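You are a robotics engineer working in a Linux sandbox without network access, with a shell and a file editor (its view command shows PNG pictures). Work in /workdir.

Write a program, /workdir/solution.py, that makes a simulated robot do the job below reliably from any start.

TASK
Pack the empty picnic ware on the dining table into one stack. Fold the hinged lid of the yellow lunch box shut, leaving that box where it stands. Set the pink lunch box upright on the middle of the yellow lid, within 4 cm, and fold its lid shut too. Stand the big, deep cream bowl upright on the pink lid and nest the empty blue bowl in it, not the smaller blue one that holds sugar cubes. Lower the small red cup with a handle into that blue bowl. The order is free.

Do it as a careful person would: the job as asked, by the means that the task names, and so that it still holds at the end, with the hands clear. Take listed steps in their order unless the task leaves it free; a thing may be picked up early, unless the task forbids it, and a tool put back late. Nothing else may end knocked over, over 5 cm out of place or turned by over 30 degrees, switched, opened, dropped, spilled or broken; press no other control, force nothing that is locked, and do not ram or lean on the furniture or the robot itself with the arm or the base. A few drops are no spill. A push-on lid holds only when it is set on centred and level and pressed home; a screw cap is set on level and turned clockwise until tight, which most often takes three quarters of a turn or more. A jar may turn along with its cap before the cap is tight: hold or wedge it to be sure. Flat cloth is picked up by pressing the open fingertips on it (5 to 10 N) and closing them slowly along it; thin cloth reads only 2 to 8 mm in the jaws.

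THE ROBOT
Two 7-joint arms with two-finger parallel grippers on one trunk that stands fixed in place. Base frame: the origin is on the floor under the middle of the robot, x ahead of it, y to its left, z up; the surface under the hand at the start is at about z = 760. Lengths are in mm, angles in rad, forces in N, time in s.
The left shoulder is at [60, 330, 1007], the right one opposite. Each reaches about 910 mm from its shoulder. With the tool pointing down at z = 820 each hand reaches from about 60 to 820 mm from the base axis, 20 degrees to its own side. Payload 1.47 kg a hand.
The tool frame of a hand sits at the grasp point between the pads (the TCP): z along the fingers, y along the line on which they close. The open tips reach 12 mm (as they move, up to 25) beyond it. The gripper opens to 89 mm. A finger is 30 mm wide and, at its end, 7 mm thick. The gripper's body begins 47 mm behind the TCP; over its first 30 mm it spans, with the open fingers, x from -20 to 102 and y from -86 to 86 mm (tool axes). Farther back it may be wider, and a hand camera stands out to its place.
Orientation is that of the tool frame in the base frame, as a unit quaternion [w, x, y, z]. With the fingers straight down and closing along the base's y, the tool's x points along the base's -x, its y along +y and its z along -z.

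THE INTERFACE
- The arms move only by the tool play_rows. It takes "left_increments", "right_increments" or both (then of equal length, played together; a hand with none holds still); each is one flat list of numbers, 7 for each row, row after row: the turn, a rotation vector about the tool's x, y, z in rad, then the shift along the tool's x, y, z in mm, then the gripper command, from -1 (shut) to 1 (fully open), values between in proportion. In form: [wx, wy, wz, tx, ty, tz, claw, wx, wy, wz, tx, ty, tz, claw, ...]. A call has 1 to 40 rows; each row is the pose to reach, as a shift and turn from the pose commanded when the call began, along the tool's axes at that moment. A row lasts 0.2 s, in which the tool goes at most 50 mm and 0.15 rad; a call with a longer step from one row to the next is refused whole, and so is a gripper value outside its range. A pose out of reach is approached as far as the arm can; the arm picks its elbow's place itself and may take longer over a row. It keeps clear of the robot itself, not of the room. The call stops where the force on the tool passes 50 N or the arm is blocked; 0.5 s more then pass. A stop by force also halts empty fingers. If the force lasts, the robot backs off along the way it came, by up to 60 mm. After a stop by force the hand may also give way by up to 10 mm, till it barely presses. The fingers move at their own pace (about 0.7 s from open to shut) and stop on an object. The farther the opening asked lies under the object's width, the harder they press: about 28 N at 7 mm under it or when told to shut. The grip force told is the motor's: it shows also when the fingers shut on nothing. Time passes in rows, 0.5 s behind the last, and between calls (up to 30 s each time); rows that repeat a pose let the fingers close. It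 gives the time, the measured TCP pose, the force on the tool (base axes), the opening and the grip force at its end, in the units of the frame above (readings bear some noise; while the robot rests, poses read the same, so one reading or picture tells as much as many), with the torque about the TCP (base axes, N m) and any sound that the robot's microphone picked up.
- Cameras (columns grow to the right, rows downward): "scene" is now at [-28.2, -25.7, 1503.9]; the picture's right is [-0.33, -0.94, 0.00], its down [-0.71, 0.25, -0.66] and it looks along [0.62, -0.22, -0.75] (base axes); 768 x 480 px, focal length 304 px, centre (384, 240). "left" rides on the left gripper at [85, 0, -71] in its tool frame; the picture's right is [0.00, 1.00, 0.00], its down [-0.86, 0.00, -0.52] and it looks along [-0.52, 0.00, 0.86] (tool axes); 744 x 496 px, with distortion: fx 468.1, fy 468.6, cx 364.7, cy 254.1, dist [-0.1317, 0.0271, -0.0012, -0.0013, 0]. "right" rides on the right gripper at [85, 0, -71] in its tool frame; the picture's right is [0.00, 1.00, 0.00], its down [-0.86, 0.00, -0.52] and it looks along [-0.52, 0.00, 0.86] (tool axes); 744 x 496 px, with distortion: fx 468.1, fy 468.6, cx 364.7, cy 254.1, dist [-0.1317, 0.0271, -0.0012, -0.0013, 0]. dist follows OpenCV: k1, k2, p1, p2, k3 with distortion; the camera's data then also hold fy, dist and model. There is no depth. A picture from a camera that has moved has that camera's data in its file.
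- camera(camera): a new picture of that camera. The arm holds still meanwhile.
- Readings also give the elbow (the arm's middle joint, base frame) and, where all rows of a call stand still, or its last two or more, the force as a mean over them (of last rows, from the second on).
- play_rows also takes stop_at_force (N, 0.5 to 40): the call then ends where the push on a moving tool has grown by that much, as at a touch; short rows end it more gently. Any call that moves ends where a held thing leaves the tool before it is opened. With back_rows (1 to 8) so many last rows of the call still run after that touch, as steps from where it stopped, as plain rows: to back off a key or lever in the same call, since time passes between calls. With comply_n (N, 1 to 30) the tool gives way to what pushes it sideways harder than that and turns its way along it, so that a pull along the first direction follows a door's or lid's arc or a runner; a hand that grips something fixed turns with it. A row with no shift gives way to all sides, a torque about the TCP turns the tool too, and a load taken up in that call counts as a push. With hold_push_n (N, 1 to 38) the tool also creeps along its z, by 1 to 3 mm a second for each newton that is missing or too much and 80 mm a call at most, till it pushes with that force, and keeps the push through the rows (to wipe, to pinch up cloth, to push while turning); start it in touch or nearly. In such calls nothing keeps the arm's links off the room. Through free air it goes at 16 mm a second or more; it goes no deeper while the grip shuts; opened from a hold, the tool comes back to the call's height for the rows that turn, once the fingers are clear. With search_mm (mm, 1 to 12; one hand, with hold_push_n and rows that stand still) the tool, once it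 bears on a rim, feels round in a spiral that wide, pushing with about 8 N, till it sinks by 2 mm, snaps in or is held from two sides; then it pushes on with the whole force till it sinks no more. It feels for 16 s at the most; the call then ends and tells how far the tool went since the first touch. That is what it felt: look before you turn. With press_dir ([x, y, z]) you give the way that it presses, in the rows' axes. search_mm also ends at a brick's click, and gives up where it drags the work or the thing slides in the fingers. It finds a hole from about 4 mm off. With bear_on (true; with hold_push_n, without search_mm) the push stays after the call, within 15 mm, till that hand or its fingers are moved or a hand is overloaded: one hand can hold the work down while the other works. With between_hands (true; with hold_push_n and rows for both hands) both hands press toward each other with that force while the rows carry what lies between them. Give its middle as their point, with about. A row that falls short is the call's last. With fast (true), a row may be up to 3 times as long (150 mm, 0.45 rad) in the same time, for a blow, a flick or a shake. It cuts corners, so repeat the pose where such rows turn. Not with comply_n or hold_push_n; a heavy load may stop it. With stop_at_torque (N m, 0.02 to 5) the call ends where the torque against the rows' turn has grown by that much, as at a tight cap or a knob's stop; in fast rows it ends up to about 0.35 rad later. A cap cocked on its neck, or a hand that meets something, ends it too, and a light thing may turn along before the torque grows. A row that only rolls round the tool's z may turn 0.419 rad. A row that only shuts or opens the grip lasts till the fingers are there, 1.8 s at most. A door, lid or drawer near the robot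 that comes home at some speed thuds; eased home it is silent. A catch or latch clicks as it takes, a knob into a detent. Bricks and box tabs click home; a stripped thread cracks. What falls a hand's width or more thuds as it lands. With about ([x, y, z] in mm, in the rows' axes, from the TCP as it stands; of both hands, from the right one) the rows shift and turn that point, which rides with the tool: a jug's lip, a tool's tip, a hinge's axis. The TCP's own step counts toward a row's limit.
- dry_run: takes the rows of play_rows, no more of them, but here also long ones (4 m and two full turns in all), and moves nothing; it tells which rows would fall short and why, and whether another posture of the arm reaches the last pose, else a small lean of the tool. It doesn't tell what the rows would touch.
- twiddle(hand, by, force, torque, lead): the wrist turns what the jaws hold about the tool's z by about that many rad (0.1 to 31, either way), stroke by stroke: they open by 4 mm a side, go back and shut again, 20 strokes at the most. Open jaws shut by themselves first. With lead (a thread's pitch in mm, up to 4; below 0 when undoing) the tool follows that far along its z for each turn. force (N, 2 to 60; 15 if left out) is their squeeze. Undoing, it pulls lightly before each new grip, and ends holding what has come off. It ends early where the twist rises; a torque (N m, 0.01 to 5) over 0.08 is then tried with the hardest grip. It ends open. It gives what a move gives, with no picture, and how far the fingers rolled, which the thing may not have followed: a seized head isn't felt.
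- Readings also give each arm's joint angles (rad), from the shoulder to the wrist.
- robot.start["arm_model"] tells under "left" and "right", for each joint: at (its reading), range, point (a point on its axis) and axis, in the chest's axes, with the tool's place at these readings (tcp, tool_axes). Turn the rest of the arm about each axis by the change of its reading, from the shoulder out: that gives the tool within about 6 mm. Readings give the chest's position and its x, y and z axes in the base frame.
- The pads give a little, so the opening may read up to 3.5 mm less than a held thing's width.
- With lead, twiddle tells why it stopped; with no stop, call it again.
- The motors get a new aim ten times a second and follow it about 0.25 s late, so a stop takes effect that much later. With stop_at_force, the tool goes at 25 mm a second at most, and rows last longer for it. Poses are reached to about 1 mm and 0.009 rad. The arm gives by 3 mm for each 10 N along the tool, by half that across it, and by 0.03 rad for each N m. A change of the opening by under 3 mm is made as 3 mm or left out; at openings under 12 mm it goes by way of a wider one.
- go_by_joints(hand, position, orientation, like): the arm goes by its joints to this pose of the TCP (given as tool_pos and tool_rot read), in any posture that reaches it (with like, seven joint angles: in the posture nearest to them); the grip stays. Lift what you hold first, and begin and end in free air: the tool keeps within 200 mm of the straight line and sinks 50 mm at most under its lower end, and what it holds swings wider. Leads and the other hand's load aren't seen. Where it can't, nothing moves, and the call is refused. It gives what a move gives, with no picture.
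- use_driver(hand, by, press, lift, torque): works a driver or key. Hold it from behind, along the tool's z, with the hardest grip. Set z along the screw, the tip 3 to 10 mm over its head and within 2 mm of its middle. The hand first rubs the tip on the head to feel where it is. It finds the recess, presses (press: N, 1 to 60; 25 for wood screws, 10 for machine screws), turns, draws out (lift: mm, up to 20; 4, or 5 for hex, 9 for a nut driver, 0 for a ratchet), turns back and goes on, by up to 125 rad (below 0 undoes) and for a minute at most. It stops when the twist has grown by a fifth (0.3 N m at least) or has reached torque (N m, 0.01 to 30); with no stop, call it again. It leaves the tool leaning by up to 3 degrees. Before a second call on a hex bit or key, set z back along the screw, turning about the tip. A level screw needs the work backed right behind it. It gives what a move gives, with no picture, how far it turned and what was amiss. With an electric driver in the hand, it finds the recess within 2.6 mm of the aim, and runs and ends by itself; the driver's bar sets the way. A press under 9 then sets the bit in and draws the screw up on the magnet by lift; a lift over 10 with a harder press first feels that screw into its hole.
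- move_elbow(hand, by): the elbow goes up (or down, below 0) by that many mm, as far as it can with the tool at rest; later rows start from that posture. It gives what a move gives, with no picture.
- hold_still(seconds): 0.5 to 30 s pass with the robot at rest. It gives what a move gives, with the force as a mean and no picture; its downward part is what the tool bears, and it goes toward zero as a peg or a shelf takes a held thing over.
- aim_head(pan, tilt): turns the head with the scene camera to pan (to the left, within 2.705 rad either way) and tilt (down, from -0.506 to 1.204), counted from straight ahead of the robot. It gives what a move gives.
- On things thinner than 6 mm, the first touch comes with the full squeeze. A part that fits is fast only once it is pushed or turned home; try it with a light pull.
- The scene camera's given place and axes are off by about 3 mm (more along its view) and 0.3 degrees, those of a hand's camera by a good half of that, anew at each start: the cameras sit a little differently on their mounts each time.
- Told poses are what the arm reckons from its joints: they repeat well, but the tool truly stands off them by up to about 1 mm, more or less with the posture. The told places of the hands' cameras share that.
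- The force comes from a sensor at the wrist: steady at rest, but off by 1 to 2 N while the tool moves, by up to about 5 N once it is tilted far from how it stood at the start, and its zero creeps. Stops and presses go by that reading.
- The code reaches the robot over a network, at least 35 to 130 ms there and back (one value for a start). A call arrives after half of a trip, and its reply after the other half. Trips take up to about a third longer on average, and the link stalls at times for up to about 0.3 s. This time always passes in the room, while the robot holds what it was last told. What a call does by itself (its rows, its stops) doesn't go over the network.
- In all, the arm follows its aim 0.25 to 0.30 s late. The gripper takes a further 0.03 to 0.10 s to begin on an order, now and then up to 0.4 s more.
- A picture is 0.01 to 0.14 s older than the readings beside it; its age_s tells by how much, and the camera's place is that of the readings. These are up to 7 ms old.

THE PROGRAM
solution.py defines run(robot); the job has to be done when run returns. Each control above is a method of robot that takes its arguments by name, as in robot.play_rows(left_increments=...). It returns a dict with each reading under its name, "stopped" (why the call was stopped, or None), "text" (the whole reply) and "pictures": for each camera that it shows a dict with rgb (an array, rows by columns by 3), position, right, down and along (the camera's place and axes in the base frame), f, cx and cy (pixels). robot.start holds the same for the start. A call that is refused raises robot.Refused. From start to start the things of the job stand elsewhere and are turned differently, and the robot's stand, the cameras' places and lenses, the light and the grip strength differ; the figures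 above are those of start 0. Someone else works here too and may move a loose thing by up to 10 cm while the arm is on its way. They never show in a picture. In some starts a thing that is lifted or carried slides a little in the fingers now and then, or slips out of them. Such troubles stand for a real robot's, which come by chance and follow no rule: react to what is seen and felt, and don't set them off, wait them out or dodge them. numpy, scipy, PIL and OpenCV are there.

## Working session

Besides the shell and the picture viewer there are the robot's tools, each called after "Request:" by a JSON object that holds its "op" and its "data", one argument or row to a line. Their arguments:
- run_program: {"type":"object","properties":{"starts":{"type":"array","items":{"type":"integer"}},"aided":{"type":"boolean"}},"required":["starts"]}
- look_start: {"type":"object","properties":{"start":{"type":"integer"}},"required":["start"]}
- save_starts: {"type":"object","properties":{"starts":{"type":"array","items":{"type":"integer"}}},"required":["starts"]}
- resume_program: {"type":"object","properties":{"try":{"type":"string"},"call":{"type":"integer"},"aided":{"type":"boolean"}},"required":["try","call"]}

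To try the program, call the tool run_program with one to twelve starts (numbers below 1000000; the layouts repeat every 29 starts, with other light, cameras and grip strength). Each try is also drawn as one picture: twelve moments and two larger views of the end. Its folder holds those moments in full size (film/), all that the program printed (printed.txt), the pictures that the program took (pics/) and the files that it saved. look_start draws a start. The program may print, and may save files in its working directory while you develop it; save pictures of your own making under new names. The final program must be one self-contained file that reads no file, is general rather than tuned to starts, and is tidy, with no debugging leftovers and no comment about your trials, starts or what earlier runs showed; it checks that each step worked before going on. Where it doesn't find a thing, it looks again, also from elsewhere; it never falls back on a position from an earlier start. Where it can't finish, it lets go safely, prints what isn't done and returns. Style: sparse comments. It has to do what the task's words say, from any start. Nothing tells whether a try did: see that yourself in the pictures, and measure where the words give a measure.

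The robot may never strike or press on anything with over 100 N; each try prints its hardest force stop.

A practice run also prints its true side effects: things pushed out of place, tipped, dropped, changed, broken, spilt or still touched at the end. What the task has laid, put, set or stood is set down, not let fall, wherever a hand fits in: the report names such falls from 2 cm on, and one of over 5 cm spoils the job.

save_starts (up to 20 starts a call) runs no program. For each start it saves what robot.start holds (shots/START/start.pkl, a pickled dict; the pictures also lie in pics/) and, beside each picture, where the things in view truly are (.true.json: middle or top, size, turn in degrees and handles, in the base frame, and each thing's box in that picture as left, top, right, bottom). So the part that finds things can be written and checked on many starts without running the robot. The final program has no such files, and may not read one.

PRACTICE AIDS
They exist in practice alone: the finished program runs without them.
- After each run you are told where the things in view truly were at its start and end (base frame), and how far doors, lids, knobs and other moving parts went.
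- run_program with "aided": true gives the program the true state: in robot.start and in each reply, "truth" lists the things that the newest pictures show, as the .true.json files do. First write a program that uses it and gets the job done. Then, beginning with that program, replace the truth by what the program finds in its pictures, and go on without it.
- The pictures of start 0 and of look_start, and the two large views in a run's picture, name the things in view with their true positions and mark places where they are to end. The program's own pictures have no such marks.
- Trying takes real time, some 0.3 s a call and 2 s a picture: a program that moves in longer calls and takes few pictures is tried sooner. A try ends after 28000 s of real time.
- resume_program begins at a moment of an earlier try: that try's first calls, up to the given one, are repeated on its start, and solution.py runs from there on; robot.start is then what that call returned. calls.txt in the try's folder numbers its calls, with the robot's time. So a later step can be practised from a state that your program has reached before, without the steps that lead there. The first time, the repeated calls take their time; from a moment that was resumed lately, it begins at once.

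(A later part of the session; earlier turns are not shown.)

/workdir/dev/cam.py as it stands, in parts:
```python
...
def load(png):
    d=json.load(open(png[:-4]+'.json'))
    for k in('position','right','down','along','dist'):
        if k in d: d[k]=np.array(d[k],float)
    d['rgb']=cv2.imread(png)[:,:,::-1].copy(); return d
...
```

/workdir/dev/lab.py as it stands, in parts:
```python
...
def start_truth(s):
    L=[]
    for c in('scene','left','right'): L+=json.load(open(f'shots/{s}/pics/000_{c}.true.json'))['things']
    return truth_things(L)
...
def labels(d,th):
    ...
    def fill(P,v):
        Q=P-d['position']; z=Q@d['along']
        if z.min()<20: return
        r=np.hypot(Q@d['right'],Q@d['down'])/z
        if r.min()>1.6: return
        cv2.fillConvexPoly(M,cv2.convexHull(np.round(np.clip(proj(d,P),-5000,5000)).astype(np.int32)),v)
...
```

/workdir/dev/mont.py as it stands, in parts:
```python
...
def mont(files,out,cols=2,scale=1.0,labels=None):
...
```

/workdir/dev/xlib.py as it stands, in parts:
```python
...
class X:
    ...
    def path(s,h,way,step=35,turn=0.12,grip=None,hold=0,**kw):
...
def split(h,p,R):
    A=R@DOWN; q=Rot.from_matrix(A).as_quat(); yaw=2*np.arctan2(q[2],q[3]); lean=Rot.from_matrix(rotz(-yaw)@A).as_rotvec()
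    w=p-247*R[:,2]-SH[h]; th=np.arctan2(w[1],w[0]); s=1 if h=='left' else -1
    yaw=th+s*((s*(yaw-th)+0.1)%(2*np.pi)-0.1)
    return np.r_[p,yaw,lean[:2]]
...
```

View /workdir/view/a.png

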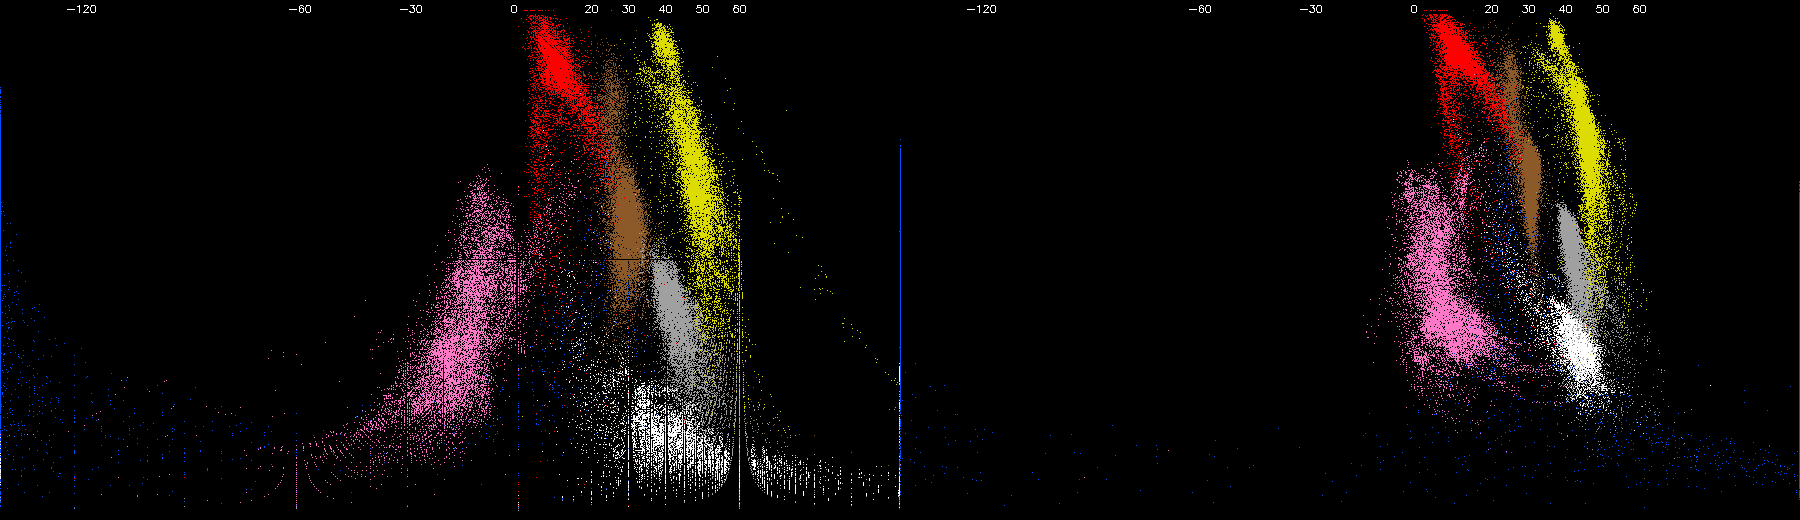

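```bash
cd /workdir; mkdir -p src; cat > src/10_shapes.py <<'E'
"""Packs the picnic ware into one stack. Lengths in mm, angles in rad, poses as 4x4 matrices."""
from dataclasses import dataclass, replace

import cv2
import numpy as np
from scipy.spatial import ConvexHull
from scipy.spatial.transform import Rotation

X, Y, Z = np.eye(3)
FLAT = np.array([1.0, 1.0, 0.0])
TABLE = 760.0
rad = np.radians


# ---------------------------------------------------------------- geometry

def unit(v):
    return v / np.linalg.norm(v)


def rot(vector):
    return Rotation.from_rotvec(vector).as_matrix()


def rotvec(matrix):
    return Rotation.from_matrix(matrix).as_rotvec()


def heading(angle):
    return np.array([np.cos(angle), np.sin(angle), 0.0])


def azimuth(v):
    return np.arctan2(v[1], v[0])


def pose(position=(0, 0, 0), axes=np.eye(3)):
    T = np.eye(4)
    T[:3, :3], T[:3, 3] = axes, position
    return T


def apply(T, points):
    return points @ T[:3, :3].T + T[:3, 3]


def shifted(T, by):
    return pose(T[:3, 3] + by, T[:3, :3])


def turn_about(point, vector):
    R = rot(vector)
    return pose(point - R @ point, R)


def axes_from(z, y):
    z = unit(z)
    y = unit(y - z * (y @ z))
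    return np.column_stack([np.cross(y, z), y, z])


def apart(a, b):
    return np.linalg.norm((a - b) * FLAT)


def circle(radius, z, n=28):
    t = np.linspace(0, 2 * np.pi, n, endpoint=False)
    return np.column_stack([radius * np.cos(t), radius * np.sin(t), np.full(n, z)])


def oblong(half_x, half_y, corner, z):
    t = np.concatenate([np.linspace(0, np.pi / 2, 5) + k * np.pi / 2 for k in range(4)])
    sx, sy = np.repeat([1, -1, -1, 1], 5), np.repeat([1, 1, -1, -1], 5)
    return np.column_stack([sx * (half_x - corner) + corner * np.cos(t),
                            sy * (half_y - corner) + corner * np.sin(t), np.full(20, z)])


def block(xs, ys, zs, step=None):
    axes = [np.linspace(lo, hi, 2 + int(abs(hi - lo) / step) if step else 2) for lo, hi in (xs, ys, zs)]
    return np.stack(np.meshgrid(*axes), -1).reshape(-1, 3)


# ---------------------------------------------------------------- the ware

@dataclass(eq=False)
class Part:
    """A convex piece in its thing's frame. A mouth is the flat opening of a vessel."""
    paint: str
    points: np.ndarray
    kind: str = "body"

    def __post_init__(self):
        self.planes = None if self.kind == "mouth" else np.unique(ConvexHull(self.points).equations.round(3), axis=0)


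# A box's x points from its hinge to its catch; the cup's x points to its handle.
BOX_RIM, BOX_TOP, BOX_HALF_LENGTH = 43.0, 74.0, 105.0
HINGE = np.array([-71.0, 0.0, 44.0])
LID_OPEN = rad(105)
CUP_RADIUS, CUP_HEIGHT = 28.5, 55.0
BOWLS = {"cream": dict(radius=85.0, height=70.0, flare=rad(16), floor=5.0, profile=[(71, 21), (51, 0)]),
         "blue": dict(radius=74.0, height=59.5, flare=rad(20), floor=5.0, profile=[(59, 18), (43, 0)])}


def box_parts(paint):
    body = [oblong(69, BOX_HALF_LENGTH, 22, BOX_RIM), oblong(63, 99, 20, 1)]
    lid = [oblong(69, BOX_HALF_LENGTH, 22, 44), oblong(65, 101, 21, 68), oblong(58, 94, 18, BOX_TOP - 1)]
    return [Part(paint, np.vstack(body)), Part(paint, np.vstack(lid), "lid")]


def bowl_parts(paint):
    bowl = BOWLS[paint]
    rim = circle(bowl["radius"], bowl["height"])
    return [Part(paint, np.vstack([rim] + [circle(r, z) for r, z in bowl["profile"]]), "shell"),
            Part(paint, rim, "mouth")]


def cup_parts():
    bead = 4.3 * np.vstack([circle(1, 0, 8), [Z, -Z]])
    spine = np.array([[27, 0, 47], [48, 0, 47], [59, 0, 40], [61, 0, 28], [51, 0, 16], [27, 0, 13]])
    handle = [Part("cup", np.vstack([a + bead, b + bead]), "handle") for a, b in zip(spine, spine[1:])]
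    body = Part("cup", np.vstack([circle(CUP_RADIUS, CUP_HEIGHT), circle(27, 1)]))
    return [body, Part("white", circle(26, CUP_HEIGHT), "mouth")] + handle


PARTS = {"yellow": box_parts("yellow"), "pink": box_parts("pink"),
         "cream": bowl_parts("cream"), "blue": bowl_parts("blue"), "cup": cup_parts()}


@dataclass(frozen=True, eq=False)
class Thing:
    name: str
    T: np.ndarray
    lid: float = 0.0
    match: float = 0.0

    @property
    def at(self):
        return self.T[:3, 3]

    @property
    def tilt(self):
        return np.arccos(np.clip(self.T[2, 2], -1, 1))

    def frame(self, part):
        return self.T @ turn_about(HINGE, -self.lid * Y) if part.kind == "lid" else self.T

    def points(self):
        return np.vstack([apply(self.frame(part), part.points) for part in PARTS[self.name]])

    def distance(self, points, kinds=("body", "lid", "shell", "handle")):
        nearest = np.full(len(points), np.inf)
        for part in PARTS[self.name]:
            if part.kind in kinds:
                local = apply(np.linalg.inv(self.frame(part)), points)
                nearest = np.minimum(nearest, (local @ part.planes[:, :3].T + part.planes[:, 3]).max(1))
        return nearest

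    def resting_on(self, height):
        return replace(self, T=shifted(self.T, (height - self.points()[:, 2].min()) * Z))


# ---------------------------------------------------------------- the gripper

def tip_reach(gap):
    return np.interp(gap, [0, 20, 40, 58, 75, 89], [24.5, 25.3, 24.3, 21.6, 17.4, 12.0])


def finger_blocks(gap, step=None):
    tip, face = tip_reach(gap), gap / 2
    return [block((-15, 15), (side * face, side * (face + thick)), (tip - back, tip - front), step)
            for side in (-1, 1) for thick, front, back in ((7, 0, 18), (13, 18, 38), (30, 38, 60))]


E
cat > src/20_sight.py <<'E'
# ---------------------------------------------------------------- seeing

WOOD = np.array([185.0, 131.0, 79.0])
WARE_PAINTS = ("yellow", "pink", "cream", "blue", "red")


def ramp(value, start, full):
    return np.clip((value - start) / (full - start), 0, 1)


def hue_sat_val(rgb):
    hue, sat, val = cv2.split(cv2.cvtColor(np.float32(rgb) / 255, cv2.COLOR_RGB2HSV))
    return (hue + 90) % 360 - 90, sat, val


def colour_gains(rgb):
    """White balance of a camera, taken from the table's wood."""
    hue, sat, val = hue_sat_val(rgb)
    wood = (hue > 20) & (hue < 39) & (sat > 0.42) & (sat < 0.72) & (val > 0.4)
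    if wood.mean() < 0.05:
        return np.ones(3)
    gains = WOOD / np.median(rgb[wood], axis=0)
    return np.clip(gains / gains[1], 0.85, 1.18)


def paints(rgb):
    hue, sat, val = hue_sat_val(rgb)
    lit = ramp(val, 0.16, 0.26)
    golden = ramp(hue, 33.5, 37.5) * ramp(hue, 74, 68) * lit
    deep = ramp(sat - np.interp(hue, [35, 42, 50, 60], [0.72, 0.58, 0.43, 0.27]).astype(np.float32), -0.04, 0.04)
    rosy = ramp(hue, -75, -65) * ramp(hue - 12 * ramp(sat, 0.3, 0.55), 6, -2) * ramp(sat, 0.07, 0.14) * lit
    found = {
        "yellow": golden * deep,
        "cream": golden * (1 - deep) * ramp(sat, 0.06, 0.14),
        "pink": rosy * ramp(sat, 0.74, 0.64),
        "red": ramp(hue, -14, -8) * ramp(hue, 21, 14) * ramp(sat, 0.5, 0.62) * ramp(val, 0.08, 0.16),
        "blue": ramp(hue, 180, 195) * ramp(hue, 250, 235) * ramp(sat, 0.15, 0.3) * ramp(val, 0.12, 0.24),
        "white": ramp(sat, 0.4, 0.28) * ramp(val, 0.22, 0.32),
        "wood": ramp(hue, 19, 23) * ramp(hue, 37.5, 34.5) * ramp(sat, 0.25, 0.35) * ramp(val, 0.12, 0.2),
    }
    found["cup"] = np.maximum(found["red"], found["white"])
    found["ware"] = np.max([found[paint] for paint in WARE_PAINTS], axis=0)
    found["vague"] = np.max([found["ware"], ramp(sat, 0.3, 0.2), ramp(val, 0.14, 0.08)], axis=0)
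    return found


class View:
    """A picture without distortion, with its colours sorted."""

    def __init__(self, picture, gains, hidden=()):
        self.origin = np.asarray(picture["position"], float)
        self.axes = np.array([picture["right"], picture["down"], picture["along"]], float)
        self.centre = np.array([picture["cx"], picture["cy"]], float)
        self.f = picture["f"]
        rgb = picture["rgb"]
        self.size = rgb.shape[1::-1]
        self.open = np.ones(rgb.shape[:2], np.float32)
        if "dist" in picture:
            lens = np.array([[self.f, 0, self.centre[0]], [0, picture["fy"], self.centre[1]], [0, 0, 1]])
            self.f *= 0.93
            pinhole = np.array([[self.f, 0, self.centre[0]], [0, self.f, self.centre[1]], [0, 0, 1]])
            maps = cv2.initUndistortRectifyMap(lens, np.asarray(picture["dist"], float), None, pinhole,
                                               self.size, cv2.CV_32FC1)
            rgb = cv2.remap(rgb, *maps, cv2.INTER_LINEAR)
            self.open = cv2.erode(cv2.remap(self.open, *maps, cv2.INTER_NEAREST), np.ones((3, 3), np.uint8))
        for corners in hidden:
            pixels, depth = self.project(corners)
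            cv2.fillConvexPoly(self.open, cv2.convexHull(np.int32(pixels[depth > 5].round())), 0)
        self.rgb = cv2.GaussianBlur(np.float32(np.minimum(rgb * gains, 255)), (0, 0), 0.7)
        self.paint = paints(self.rgb)

    def project(self, points):
        local = (points - self.origin) @ self.axes.T
        depth = local[..., 2]
        return self.centre + self.f * local[..., :2] / np.maximum(depth, 1)[..., None], depth

    def read(self, image, pixels):
        grid = np.float32(np.clip(pixels, -9, 9999))
        values = cv2.remap(image, grid if grid.ndim == 3 else grid[None], None, cv2.INTER_LINEAR)
        return values if grid.ndim == 3 else values[0]

    def evidence(self, paint, points):
        """1 where the points show that paint, -1 on plain background, 0 where they may be hidden."""
        pixels, _ = self.project(points)
        own = self.read(self.paint[paint], pixels)
        vague = self.read(self.paint["vague"], pixels)
        if paint == "white":
            vague = vague * (1 - self.read(self.paint["red"], pixels))
        return (own - (1 - np.maximum(own, vague))) * self.read(self.open, pixels)

    def shown_parts(self, thing):
        mouths = [part for part in PARTS[thing.name] if part.kind == "mouth"]
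        facing = mouths and unit(self.origin - apply(thing.T, mouths[0].points.mean(0))) @ thing.T[:3, 2] > 0.15
        return [part for part in PARTS[thing.name] if part.kind != ("shell" if facing else "mouth")]

    def outline(self, thing, spacing):
        """Per part: points of the thing's contour in the room, and their outward normals in the picture."""
        hulls = []
        for part in self.shown_parts(thing):
            points = apply(thing.frame(part), part.points)
            pixels, depth = self.project(points)
            points, pixels = points[depth > 15], pixels[depth > 15]
            if len(points) < 4:
                continue
            order = cv2.convexHull(np.float32(pixels), returnPoints=False).ravel()
            sides = np.roll(pixels[order], -1, 0) - pixels[order]
            normals = sides[:, ::-1] * [1, -1] / np.maximum(np.linalg.norm(sides, axis=1), 1e-9)[:, None]
            hulls.append((part, points[order], normals, (normals * pixels[order]).sum(1)))
        for part, corners, normals, _ in hulls:
            sides = np.roll(corners, -1, 0) - corners
            run = np.r_[0, np.cumsum(np.linalg.norm(sides, axis=1))]
            marks = np.arange(spacing / 2, run[-1], spacing)
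            k = np.searchsorted(run, marks, side="right") - 1
            points = corners[k] + sides[k] * ((marks - run[k]) / np.diff(run)[k])[:, None]
            pixels, _ = self.project(points)
            keep = self.read(self.open, pixels) > 0.99 if len(points) else np.zeros(0, bool)
            for other, _, other_normals, offsets in hulls:
                if other is not part and other.paint == part.paint:
                    keep &= (pixels @ other_normals.T - offsets).max(1) > 1.5
            if keep.any():
                yield part, points[keep], normals[k][keep]

    def edges(self, paint, points, normals, reach):
        """Seeks the paint's edge along each normal. Gives its offset (mm), strength, and if the place shows."""
        pixels, depth = self.project(points)
        mm = depth / self.f
        stride = np.maximum(1.0, reach / mm / 18)
        steps = np.arange(-21, 22)
        line = pixels[:, None] + normals[:, None] * (steps * stride[:, None])[..., None]
        own, rgb, clear = (self.read(image, line) for image in (self.paint[paint], self.rgb, self.open))
        inner, outer = (own[:, :-6] + own[:, 1:-5]) / 2, (own[:, 5:-1] + own[:, 6:]) / 2
        contrast = np.linalg.norm(rgb[:, 2:-4] - rgb[:, 4:-2], axis=2)
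        offsets = steps[3:-3] * (stride * mm)[:, None]
        span = np.maximum(reach, 3 * mm)[:, None]
        strength = inner * (np.maximum(inner - outer, 0) + 0.25) * np.sqrt(contrast / 40)
        strength *= (np.minimum(clear[:, :-6], clear[:, 6:]) > 0.99) * (np.abs(offsets) <= span)
        best = np.argmax(strength * (1 - 0.4 * (offsets / span) ** 2), axis=1)
        rows = np.arange(len(points))
        around = np.clip(best[:, None] + [-1, 0, 1], 0, offsets.shape[1] - 1)
        weights = contrast[rows[:, None], around] ** 2 + 1e-6
        offset = (offsets[rows[:, None], around] * weights).sum(1) / weights.sum(1)
        vague = self.read(self.paint["vague"], line[:, 18])
        shows = np.maximum(own[:, 18], 1 - vague) * (np.minimum(clear[:, 18], clear[:, 24]) > 0.99)
        return offset, ramp(strength[rows, best], 0.15, 0.5), shows, depth


# How far a fit may stray from its guess: shift x, y, z, turn x, y, z, and the lid.
LEVEL = np.array([40, 40, 0.05, 1e-4, 1e-4, 0.5, 0.3])
LOOSE = np.array([40, 40, 30, 0.4, 0.4, 0.5, 0.3])
IN_HAND = np.array([8, 8, 8, 0.15, 0.15, 0.15, 0.1])


def fit(guess, views, slack=LEVEL, reach=22):
    """Draws a thing's contour onto the edges in the views. Its match is the share that lies on them."""
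    thing, moved = guess, np.zeros(7)
    spacing = 4 if guess.name == "cup" else 7
    schedule = [reach, reach, reach * 0.7, reach * 0.5, reach * 0.3, 4, 3, 3]
    for span in schedule:
        normal, pull = np.diag(1 / slack ** 2), -moved / slack ** 2
        on_edge = showing = total = 0.0
        for view in views:
            for part, points, normals in view.outline(thing, spacing):
                offset, strength, shows, depth = view.edges(part.paint, points, normals, span)
                pixels, _ = view.project(points)
                slant = ((pixels - view.centre) * normals).sum(1) / view.f
                outward = normals @ view.axes[:2] - slant[:, None] * view.axes[2]
                hinge, axis = apply(thing.T, HINGE), -thing.T[:3, 1]
                swing = (np.cross(axis, points - hinge) * outward).sum(1) * (part.kind == "lid")
                J = np.column_stack([outward, np.cross(points - thing.at, outward), swing])
                noise = 0.8 + depth / view.f * 1.2
                weight = strength / (1 + (offset / np.maximum(span / 2.5, noise)) ** 2) ** 2 / (4 * noise ** 2)
                normal += (J.T * weight) @ J
                pull += (J.T * weight) @ offset
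                hit = strength * (np.abs(offset) < 1 + 1.3 * noise)
                on_edge += hit.sum()
                showing += np.maximum(shows, hit).sum()
                total += len(points)
        step = np.linalg.solve(normal, pull)
        moved += step
        T = pose(thing.at + step[:3], rot(step[3:6]) @ thing.T[:3, :3])
        lid = np.clip(thing.lid + step[6], 0, LID_OPEN + 0.03) if thing.name in ("yellow", "pink") else 0.0
        thing = Thing(thing.name, T, lid, on_edge / max(showing, 0.45 * total, 25))
    return thing


def attitudes(name):
    """The ways in which a thing may rest, each at many turns."""
    upright, inverted = np.eye(3), rot(np.pi * X)
    if name in BOWLS:
        return [(Thing(name, pose(axes=axes)), [0]) for axes in (upright, inverted)]
    turns = np.linspace(0, 2 * np.pi, 24, endpoint=False)
    if name == "cup":
        lying = [rot(rad(22) * Y) @ rot(side * np.pi / 2 * X) for side in (-1, 1)]
        return [(Thing(name, pose(axes=axes)), turns) for axes in [upright, inverted] + lying]
    return [(Thing(name, pose(), lid), turns) for lid in (LID_OPEN, 0.0)]


def candidates(name, views, heights, count=5):
    """Coarse places where the views show the thing's colours in its shape."""
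    cell, margin = 6.0, 32
    xs, ys = np.arange(0, 1130, cell), np.arange(-780, 830, cell)
    plane = np.stack(np.meshgrid(xs, ys, [0.0], indexing="ij"), -1)[:, :, 0]
    layers = {}

    def layer(paint, z):
        key = paint, round(z / cell)
        if key not in layers:
            layers[key] = sum(view.evidence(paint, plane + key[1] * cell * Z) for view in views)
        return layers[key]

    found = []
    for height in heights:
        for shape, turns in attitudes(name):
            best, best_turn = None, None
            shape = shape.resting_on(height)
            for turn in turns:
                thing = replace(shape, T=pose(axes=rot(turn * Z)) @ shape.T)
                upward = thing.T[2, 2] > 0.5
                votes, voters = 0.0, 0
                for part in PARTS[name]:
                    if part.kind == ("shell" if upward else "mouth"):
                        continue
                    middle = part.points.mean(0)
                    spots = middle + 0.85 * (part.points[::2] - middle) if part.kind != "handle" else [middle] * 3
                    paint = "red" if part.paint == "cup" else part.paint
                    if name == "cup" and part.kind == "body":
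                        spots = part.points[::2]
                    for x, y, z in apply(thing.frame(part), np.array(spots)):
                        i, j = margin + round(x / cell), margin + round(y / cell)
                        votes = votes + layer(paint, z)[i:i + len(xs) - 2 * margin, j:j + len(ys) - 2 * margin]
                        voters += 1
                votes = votes / voters
                best_turn = np.where(votes > best, turn, best_turn) if best is not None else np.full(votes.shape, turn)
                best = votes if best is None else np.maximum(best, votes)
            for _ in range(3):
                i, j = np.unravel_index(np.argmax(best), best.shape)
                place = pose([xs[i + margin], ys[j + margin], 0], rot(best_turn[i, j] * Z))
                found.append((best[i, j], replace(shape, T=place @ shape.T)))
                best[max(i - 7, 0):i + 8, max(j - 7, 0):j + 8] = -9
    found.sort(key=lambda entry: -entry[0])
    return [thing for votes, thing in found[:count] if votes > 0.2]


E
cat > dev/t1.py <<'E'
import sys,time; sys.path.insert(0,'dev')
from lab import start_truth,load; from mont import mont
exec(open('src/10_shapes.py').read()+open('src/20_sight.py').read())
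def overlay(v,things,s=1):
    im=cv2.resize(np.uint8(v.rgb[:,:,::-1]*(0.5+0.5*v.open[...,None])),None,fx=s,fy=s)
    for t in things:
        for part,P,N in v.outline(t,4):
            for u in v.project(P)[0]: cv2.circle(im,tuple(np.int32((u+.5)*s)),1,(0,255,0),-1)
    return im
def hid(d,gap):
    A=np.array([d['right'],d['down'],d['along']]).T; C=np.array([[0,1,0],[-.8575,0,-.5145],[-.5145,0,.8575]]).T
    R=A@C.T; T=pose(d['position']-R@[85,0,-71],R); return [apply(T,b) for b in finger_blocks(gap)]
if __name__=='__main__':
  for s in map(int,sys.argv[1:]):
    th=start_truth(s); V=[]
    for c in('scene','left','right'):
        d=load(f'shots/{s}/pics/000_{c}.png'); V.append(View(d,colour_gains(d['rgb']),hid(d,89) if c!='scene' else ()))
    t0=time.time(); out=[]; line=f'{s:2d}'
    for n in PARTS:
        F=sorted([fit(c,V) for c in candidates(n,V,[TABLE])],key=lambda t:-t.match)
        if not F: line+=f' | {n} NONE'; continue
        b=F[0]; out.append(b); e=apart(b.at,th[n]['p']); dy=np.degrees((azimuth(b.T[:3,0])-th[n]['yaw']+np.pi)%(2*np.pi)-np.pi) if n not in BOWLS else 0
        oth=max([f.match for f in F if apart(f.at,b.at)>30 or abs(f.tilt-b.tilt)>.3]+[0])
        line+=f' | {n[:3]} {e:3.0f} {dy:3.0f} m{b.match:.2f}/{oth:.2f}'+('!' if e>8 or abs(dy)>15 or b.tilt>.1 else ' ')
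    print(line,f'{time.time()-t0:.1f}s')
  mont([overlay(v,out) for v in V],'view/a.png',3,0.85)
E
python3 dev/t1.py $(seq 1 39) 0
```

```text
 1 | yel   3  -0 m0.78/0.20  | pin   2  -2 m0.78/0.47  | cre   3   0 m0.87/0.40  | blu   3   0 m0.95/0.45  | cup 543 -88 m0.60/0.53! 1.3s
 2 | yel   2  -0 m0.93/0.41  | pin   2   1 m0.92/0.47  | cre   3   0 m0.92/0.38  | blu   2   0 m0.99/0.45  | cup   1  -1 m0.82/0.70  1.3s
 3 | yel   2  -0 m0.86/0.38  | pin   2  -0 m0.93/0.17  | cre   3   0 m0.99/0.47  | blu   4   0 m1.00/0.59  | cup 575 -158 m0.55/0.53! 1.2s
 4 | yel   2   0 m0.84/0.34  | pin   2   0 m0.86/0.25  | cre   1   0 m0.82/0.39  | blu   2   0 m0.87/0.55  | cup   2  91 m0.74/0.61! 1.2s
 5 | yel   3  -0 m0.89/0.24  | pin   2  -0 m0.88/0.47  | cre   4   0 m0.94/0.44  | blu   3   0 m1.00/0.47  | cup   3   2 m0.86/0.79  1.3s
 6 | yel   2   0 m0.88/0.36  | pin   2   0 m0.95/0.52  | cre   3   0 m0.91/0.49  | blu   4   0 m1.00/0.55  | cup   5   5 m0.87/0.47  1.2s
 7 | yel   2   1 m0.87/0.30  | pin   2   1 m0.92/0.45  | cre   2   0 m0.95/0.40  | blu   3   0 m0.93/0.61  | cup   2   2 m0.92/0.56  1.5s
 8 | yel   2   0 m0.97/0.45  | pin   4  -0 m0.91/0.55  | cre   2   0 m0.98/0.36  | blu   1   0 m0.98/0.60  | cup  45 -128 m0.45/0.31! 1.3s
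 9 | yel   3  -0 m0.89/0.42  | pin   1  -1 m0.88/0.38  | cre   1   0 m0.99/0.38  | blu   1   0 m0.95/0.55  | cup  11 -178 m0.68/0.30! 1.2s
10 | yel   1   1 m0.97/0.21  | pin   3   0 m0.87/0.45  | cre   0   0 m0.94/0.41  | blu   4   0 m1.00/0.54  | cup   5   4 m0.92/0.85  1.2s
11 | yel   2   0 m0.85/0.39  | pin   2  -0 m0.96/0.39  | cre   4   0 m1.00/0.47  | blu   3   0 m0.99/0.50  | cup   1  -4 m0.96/0.46  1.2s
12 | yel   2   0 m0.88/0.33  | pin   0  -2 m0.91/0.22  | cre   2   0 m0.93/0.36  | blu   2   0 m0.99/0.59  | cup   1   3 m0.89/0.48  1.4s
13 | yel   2  -0 m0.90/0.31  | pin   1  -0 m0.84/0.41  | cre   3   0 m0.96/0.41  | blu   3   0 m1.00/0.54  | cup 527  31 m0.32/0.30! 1.3s
14 | yel   3  -0 m0.80/0.42  | pin   2  -0 m0.86/0.34  | cre   5   0 m0.79/0.34  | blu   5   0 m0.81/0.50  | cup   5   8 m0.68/0.32! 1.5s
15 | yel   0   1 m0.80/0.48  | pin   3  -0 m0.90/0.66  | cre   1   0 m0.89/0.43  | blu   1   0 m0.94/0.53  | cup   1   1 m0.85/0.56  1.1s
16 | yel   3   0 m0.75/0.29  | pin   4  -1 m0.77/0.34  | cre   3   0 m0.76/0.42  | blu   2   0 m0.90/0.49  | cup   3   1 m0.79/0.54  1.2s
17 | yel   3   0 m0.90/0.36  | pin   2  -0 m0.91/0.46  | cre   5   0 m0.98/0.34  | blu   5   0 m0.97/0.47  | cup   5  -3 m0.94/0.91  1.4s
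18 | yel   2   0 m0.91/0.49  | pin   2   0 m0.83/0.46  | cre   2   0 m1.00/0.45  | blu   3   0 m1.00/0.52  | cup 242 -29 m0.44/0.36! 1.3s
19 | yel   2   0 m0.98/0.39  | pin   1  -1 m0.95/0.22  | cre   2   0 m1.00/0.41  | blu   2   0 m1.00/0.55  | cup   4   1 m0.94/0.88  1.3s
20 | yel   2   0 m0.66/0.28  | pin   4  -1 m0.69/0.23  | cre   3   0 m0.71/0.30  | blu   6   0 m0.65/0.40  | cup 281 152 m0.41/0.36! 1.4s
21 | yel   1   0 m0.86/0.26  | pin   1   1 m0.93/0.27  | cre   1   0 m1.00/0.38  | blu   2   0 m0.98/0.59  | cup   2  -1 m0.92/0.37  1.3s
22 | yel   1  -0 m0.96/0.16  | pin   2   0 m0.92/0.28  | cre   2   0 m0.94/0.41  | blu   1   0 m0.88/0.57  | cup  10 -139 m0.50/0.40! 1.2s
23 | yel   0   0 m0.87/0.32  | pin   1   0 m0.98/0.22  | cre   1   0 m1.00/0.44  | blu   1   0 m1.00/0.42  | cup   3 -167 m0.94/0.84! 1.2s
24 | yel   1  -0 m0.96/0.46  | pin   0   0 m1.00/0.25  | cre   2   0 m1.00/0.41  | blu   1   0 m1.00/0.54  | cup   8 -156 m0.72/0.32! 1.3s
25 | yel   2  -0 m0.90/0.27  | pin   1  -0 m0.97/0.51  | cre   1   0 m1.00/0.46  | blu   2   0 m0.98/0.56  | cup 769 140 m0.62/0.54! 1.1s
26 | yel   2  -0 m0.91/0.21  | pin   1  -0 m0.84/0.30  | cre   2   0 m0.99/0.32  | blu   1   0 m0.99/0.60  | cup  30 162 m0.54/0.39! 1.2s
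27 | yel   2  -0 m0.96/0.42  | pin   3  -0 m0.86/0.29  | cre   2   0 m1.00/0.44  | blu   3   0 m1.00/0.55  | cup 543 -13 m0.51/0.48! 1.3s
28 | yel   1  -0 m0.94/0.27  | pin  48  93 m0.46/0.23! | cre   1   0 m1.00/0.44  | blu   2   0 m1.00/0.52  | cup   5   4 m0.55/0.54  1.2s
29 | yel   2   0 m0.99/0.43  | pin   4   0 m0.91/0.27  | cre   4   0 m0.98/0.36  | blu   4   0 m0.94/0.64  | cup  10 144 m0.64/0.39! 1.2s
30 | yel  15 178 m0.79/0.29! | pin  14   1 m0.91/0.33! | cre   1   0 m0.75/0.38  | blu   3   0 m0.83/0.40  | cup 585  60 m0.59/0.46! 1.2s
31 | yel   2  -0 m0.89/0.47  | pin   2   0 m0.90/0.42  | cre   1   0 m1.00/0.52  | blu   0   0 m0.99/0.54  | cup   1   0 m0.88/0.59  1.3s
32 | yel   2   0 m0.85/0.25  | pin   2  -0 m0.91/0.25  | cre   1   0 m1.00/0.41  | blu   3   0 m0.98/0.53  | cup 573 164 m0.48/0.37! 1.2s
33 | yel   2   0 m0.95/0.29  | pin   1  -0 m0.95/0.31  | cre   3   0 m1.00/0.45  | blu   2   0 m1.00/0.52  | cup   4 104 m0.82/0.38! 1.2s
34 | yel   0   0 m0.86/0.31  | pin   1   0 m0.93/0.50  | cre   1   0 m0.98/0.35  | blu   1   0 m1.00/0.52  | cup   2 102 m0.93/0.66! 1.3s
35 | yel   2   0 m0.87/0.47  | pin   5 179 m0.67/0.41! | cre   1   0 m0.97/0.40  | blu   2   0 m1.00/0.66  | cup 352  70 m0.38/0.34! 1.7s
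36 | yel   3   0 m0.80/0.33  | pin   3   0 m0.93/0.46  | cre   2   0 m0.88/0.40  | blu   1   0 m0.97/0.66  | cup 215  65 m0.46/0.43! 1.7s
37 | yel   1   0 m0.86/0.31  | pin   1  -0 m0.93/0.40  | cre   3   0 m0.95/0.40  | blu   2   0 m1.00/0.57  | cup   2   2 m0.89/0.49  1.3s
38 | yel   1   0 m0.93/0.17  | pin   1  -0 m0.88/0.24  | cre   2   0 m0.99/0.36  | blu   2   0 m1.00/0.58  | cup   4 175 m0.82/0.43! 1.6s
39 | yel   2   0 m0.81/0.15  | pin   2   1 m0.92/0.42  | cre   1   0 m0.90/0.37  | blu   1   0 m0.91/0.54  | cup   1   0 m0.70/0.69  1.3s
 0 | yel   2   0 m0.90/0.39  | pin   4  -1 m0.94/0.34  | cre   3   0 m0.99/0.41  | blu   6   0 m1.00/0.63  | cup  10 147 m0.66/0.41! 1.5s
```

View /workdir/view/a.png

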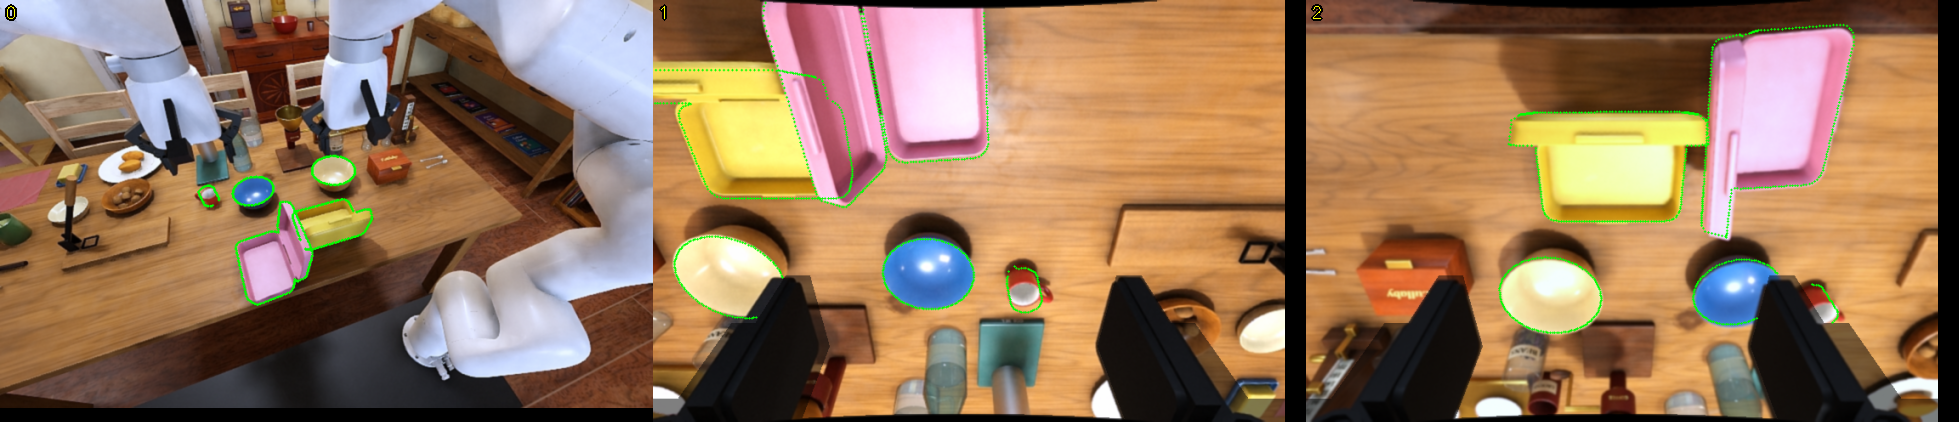

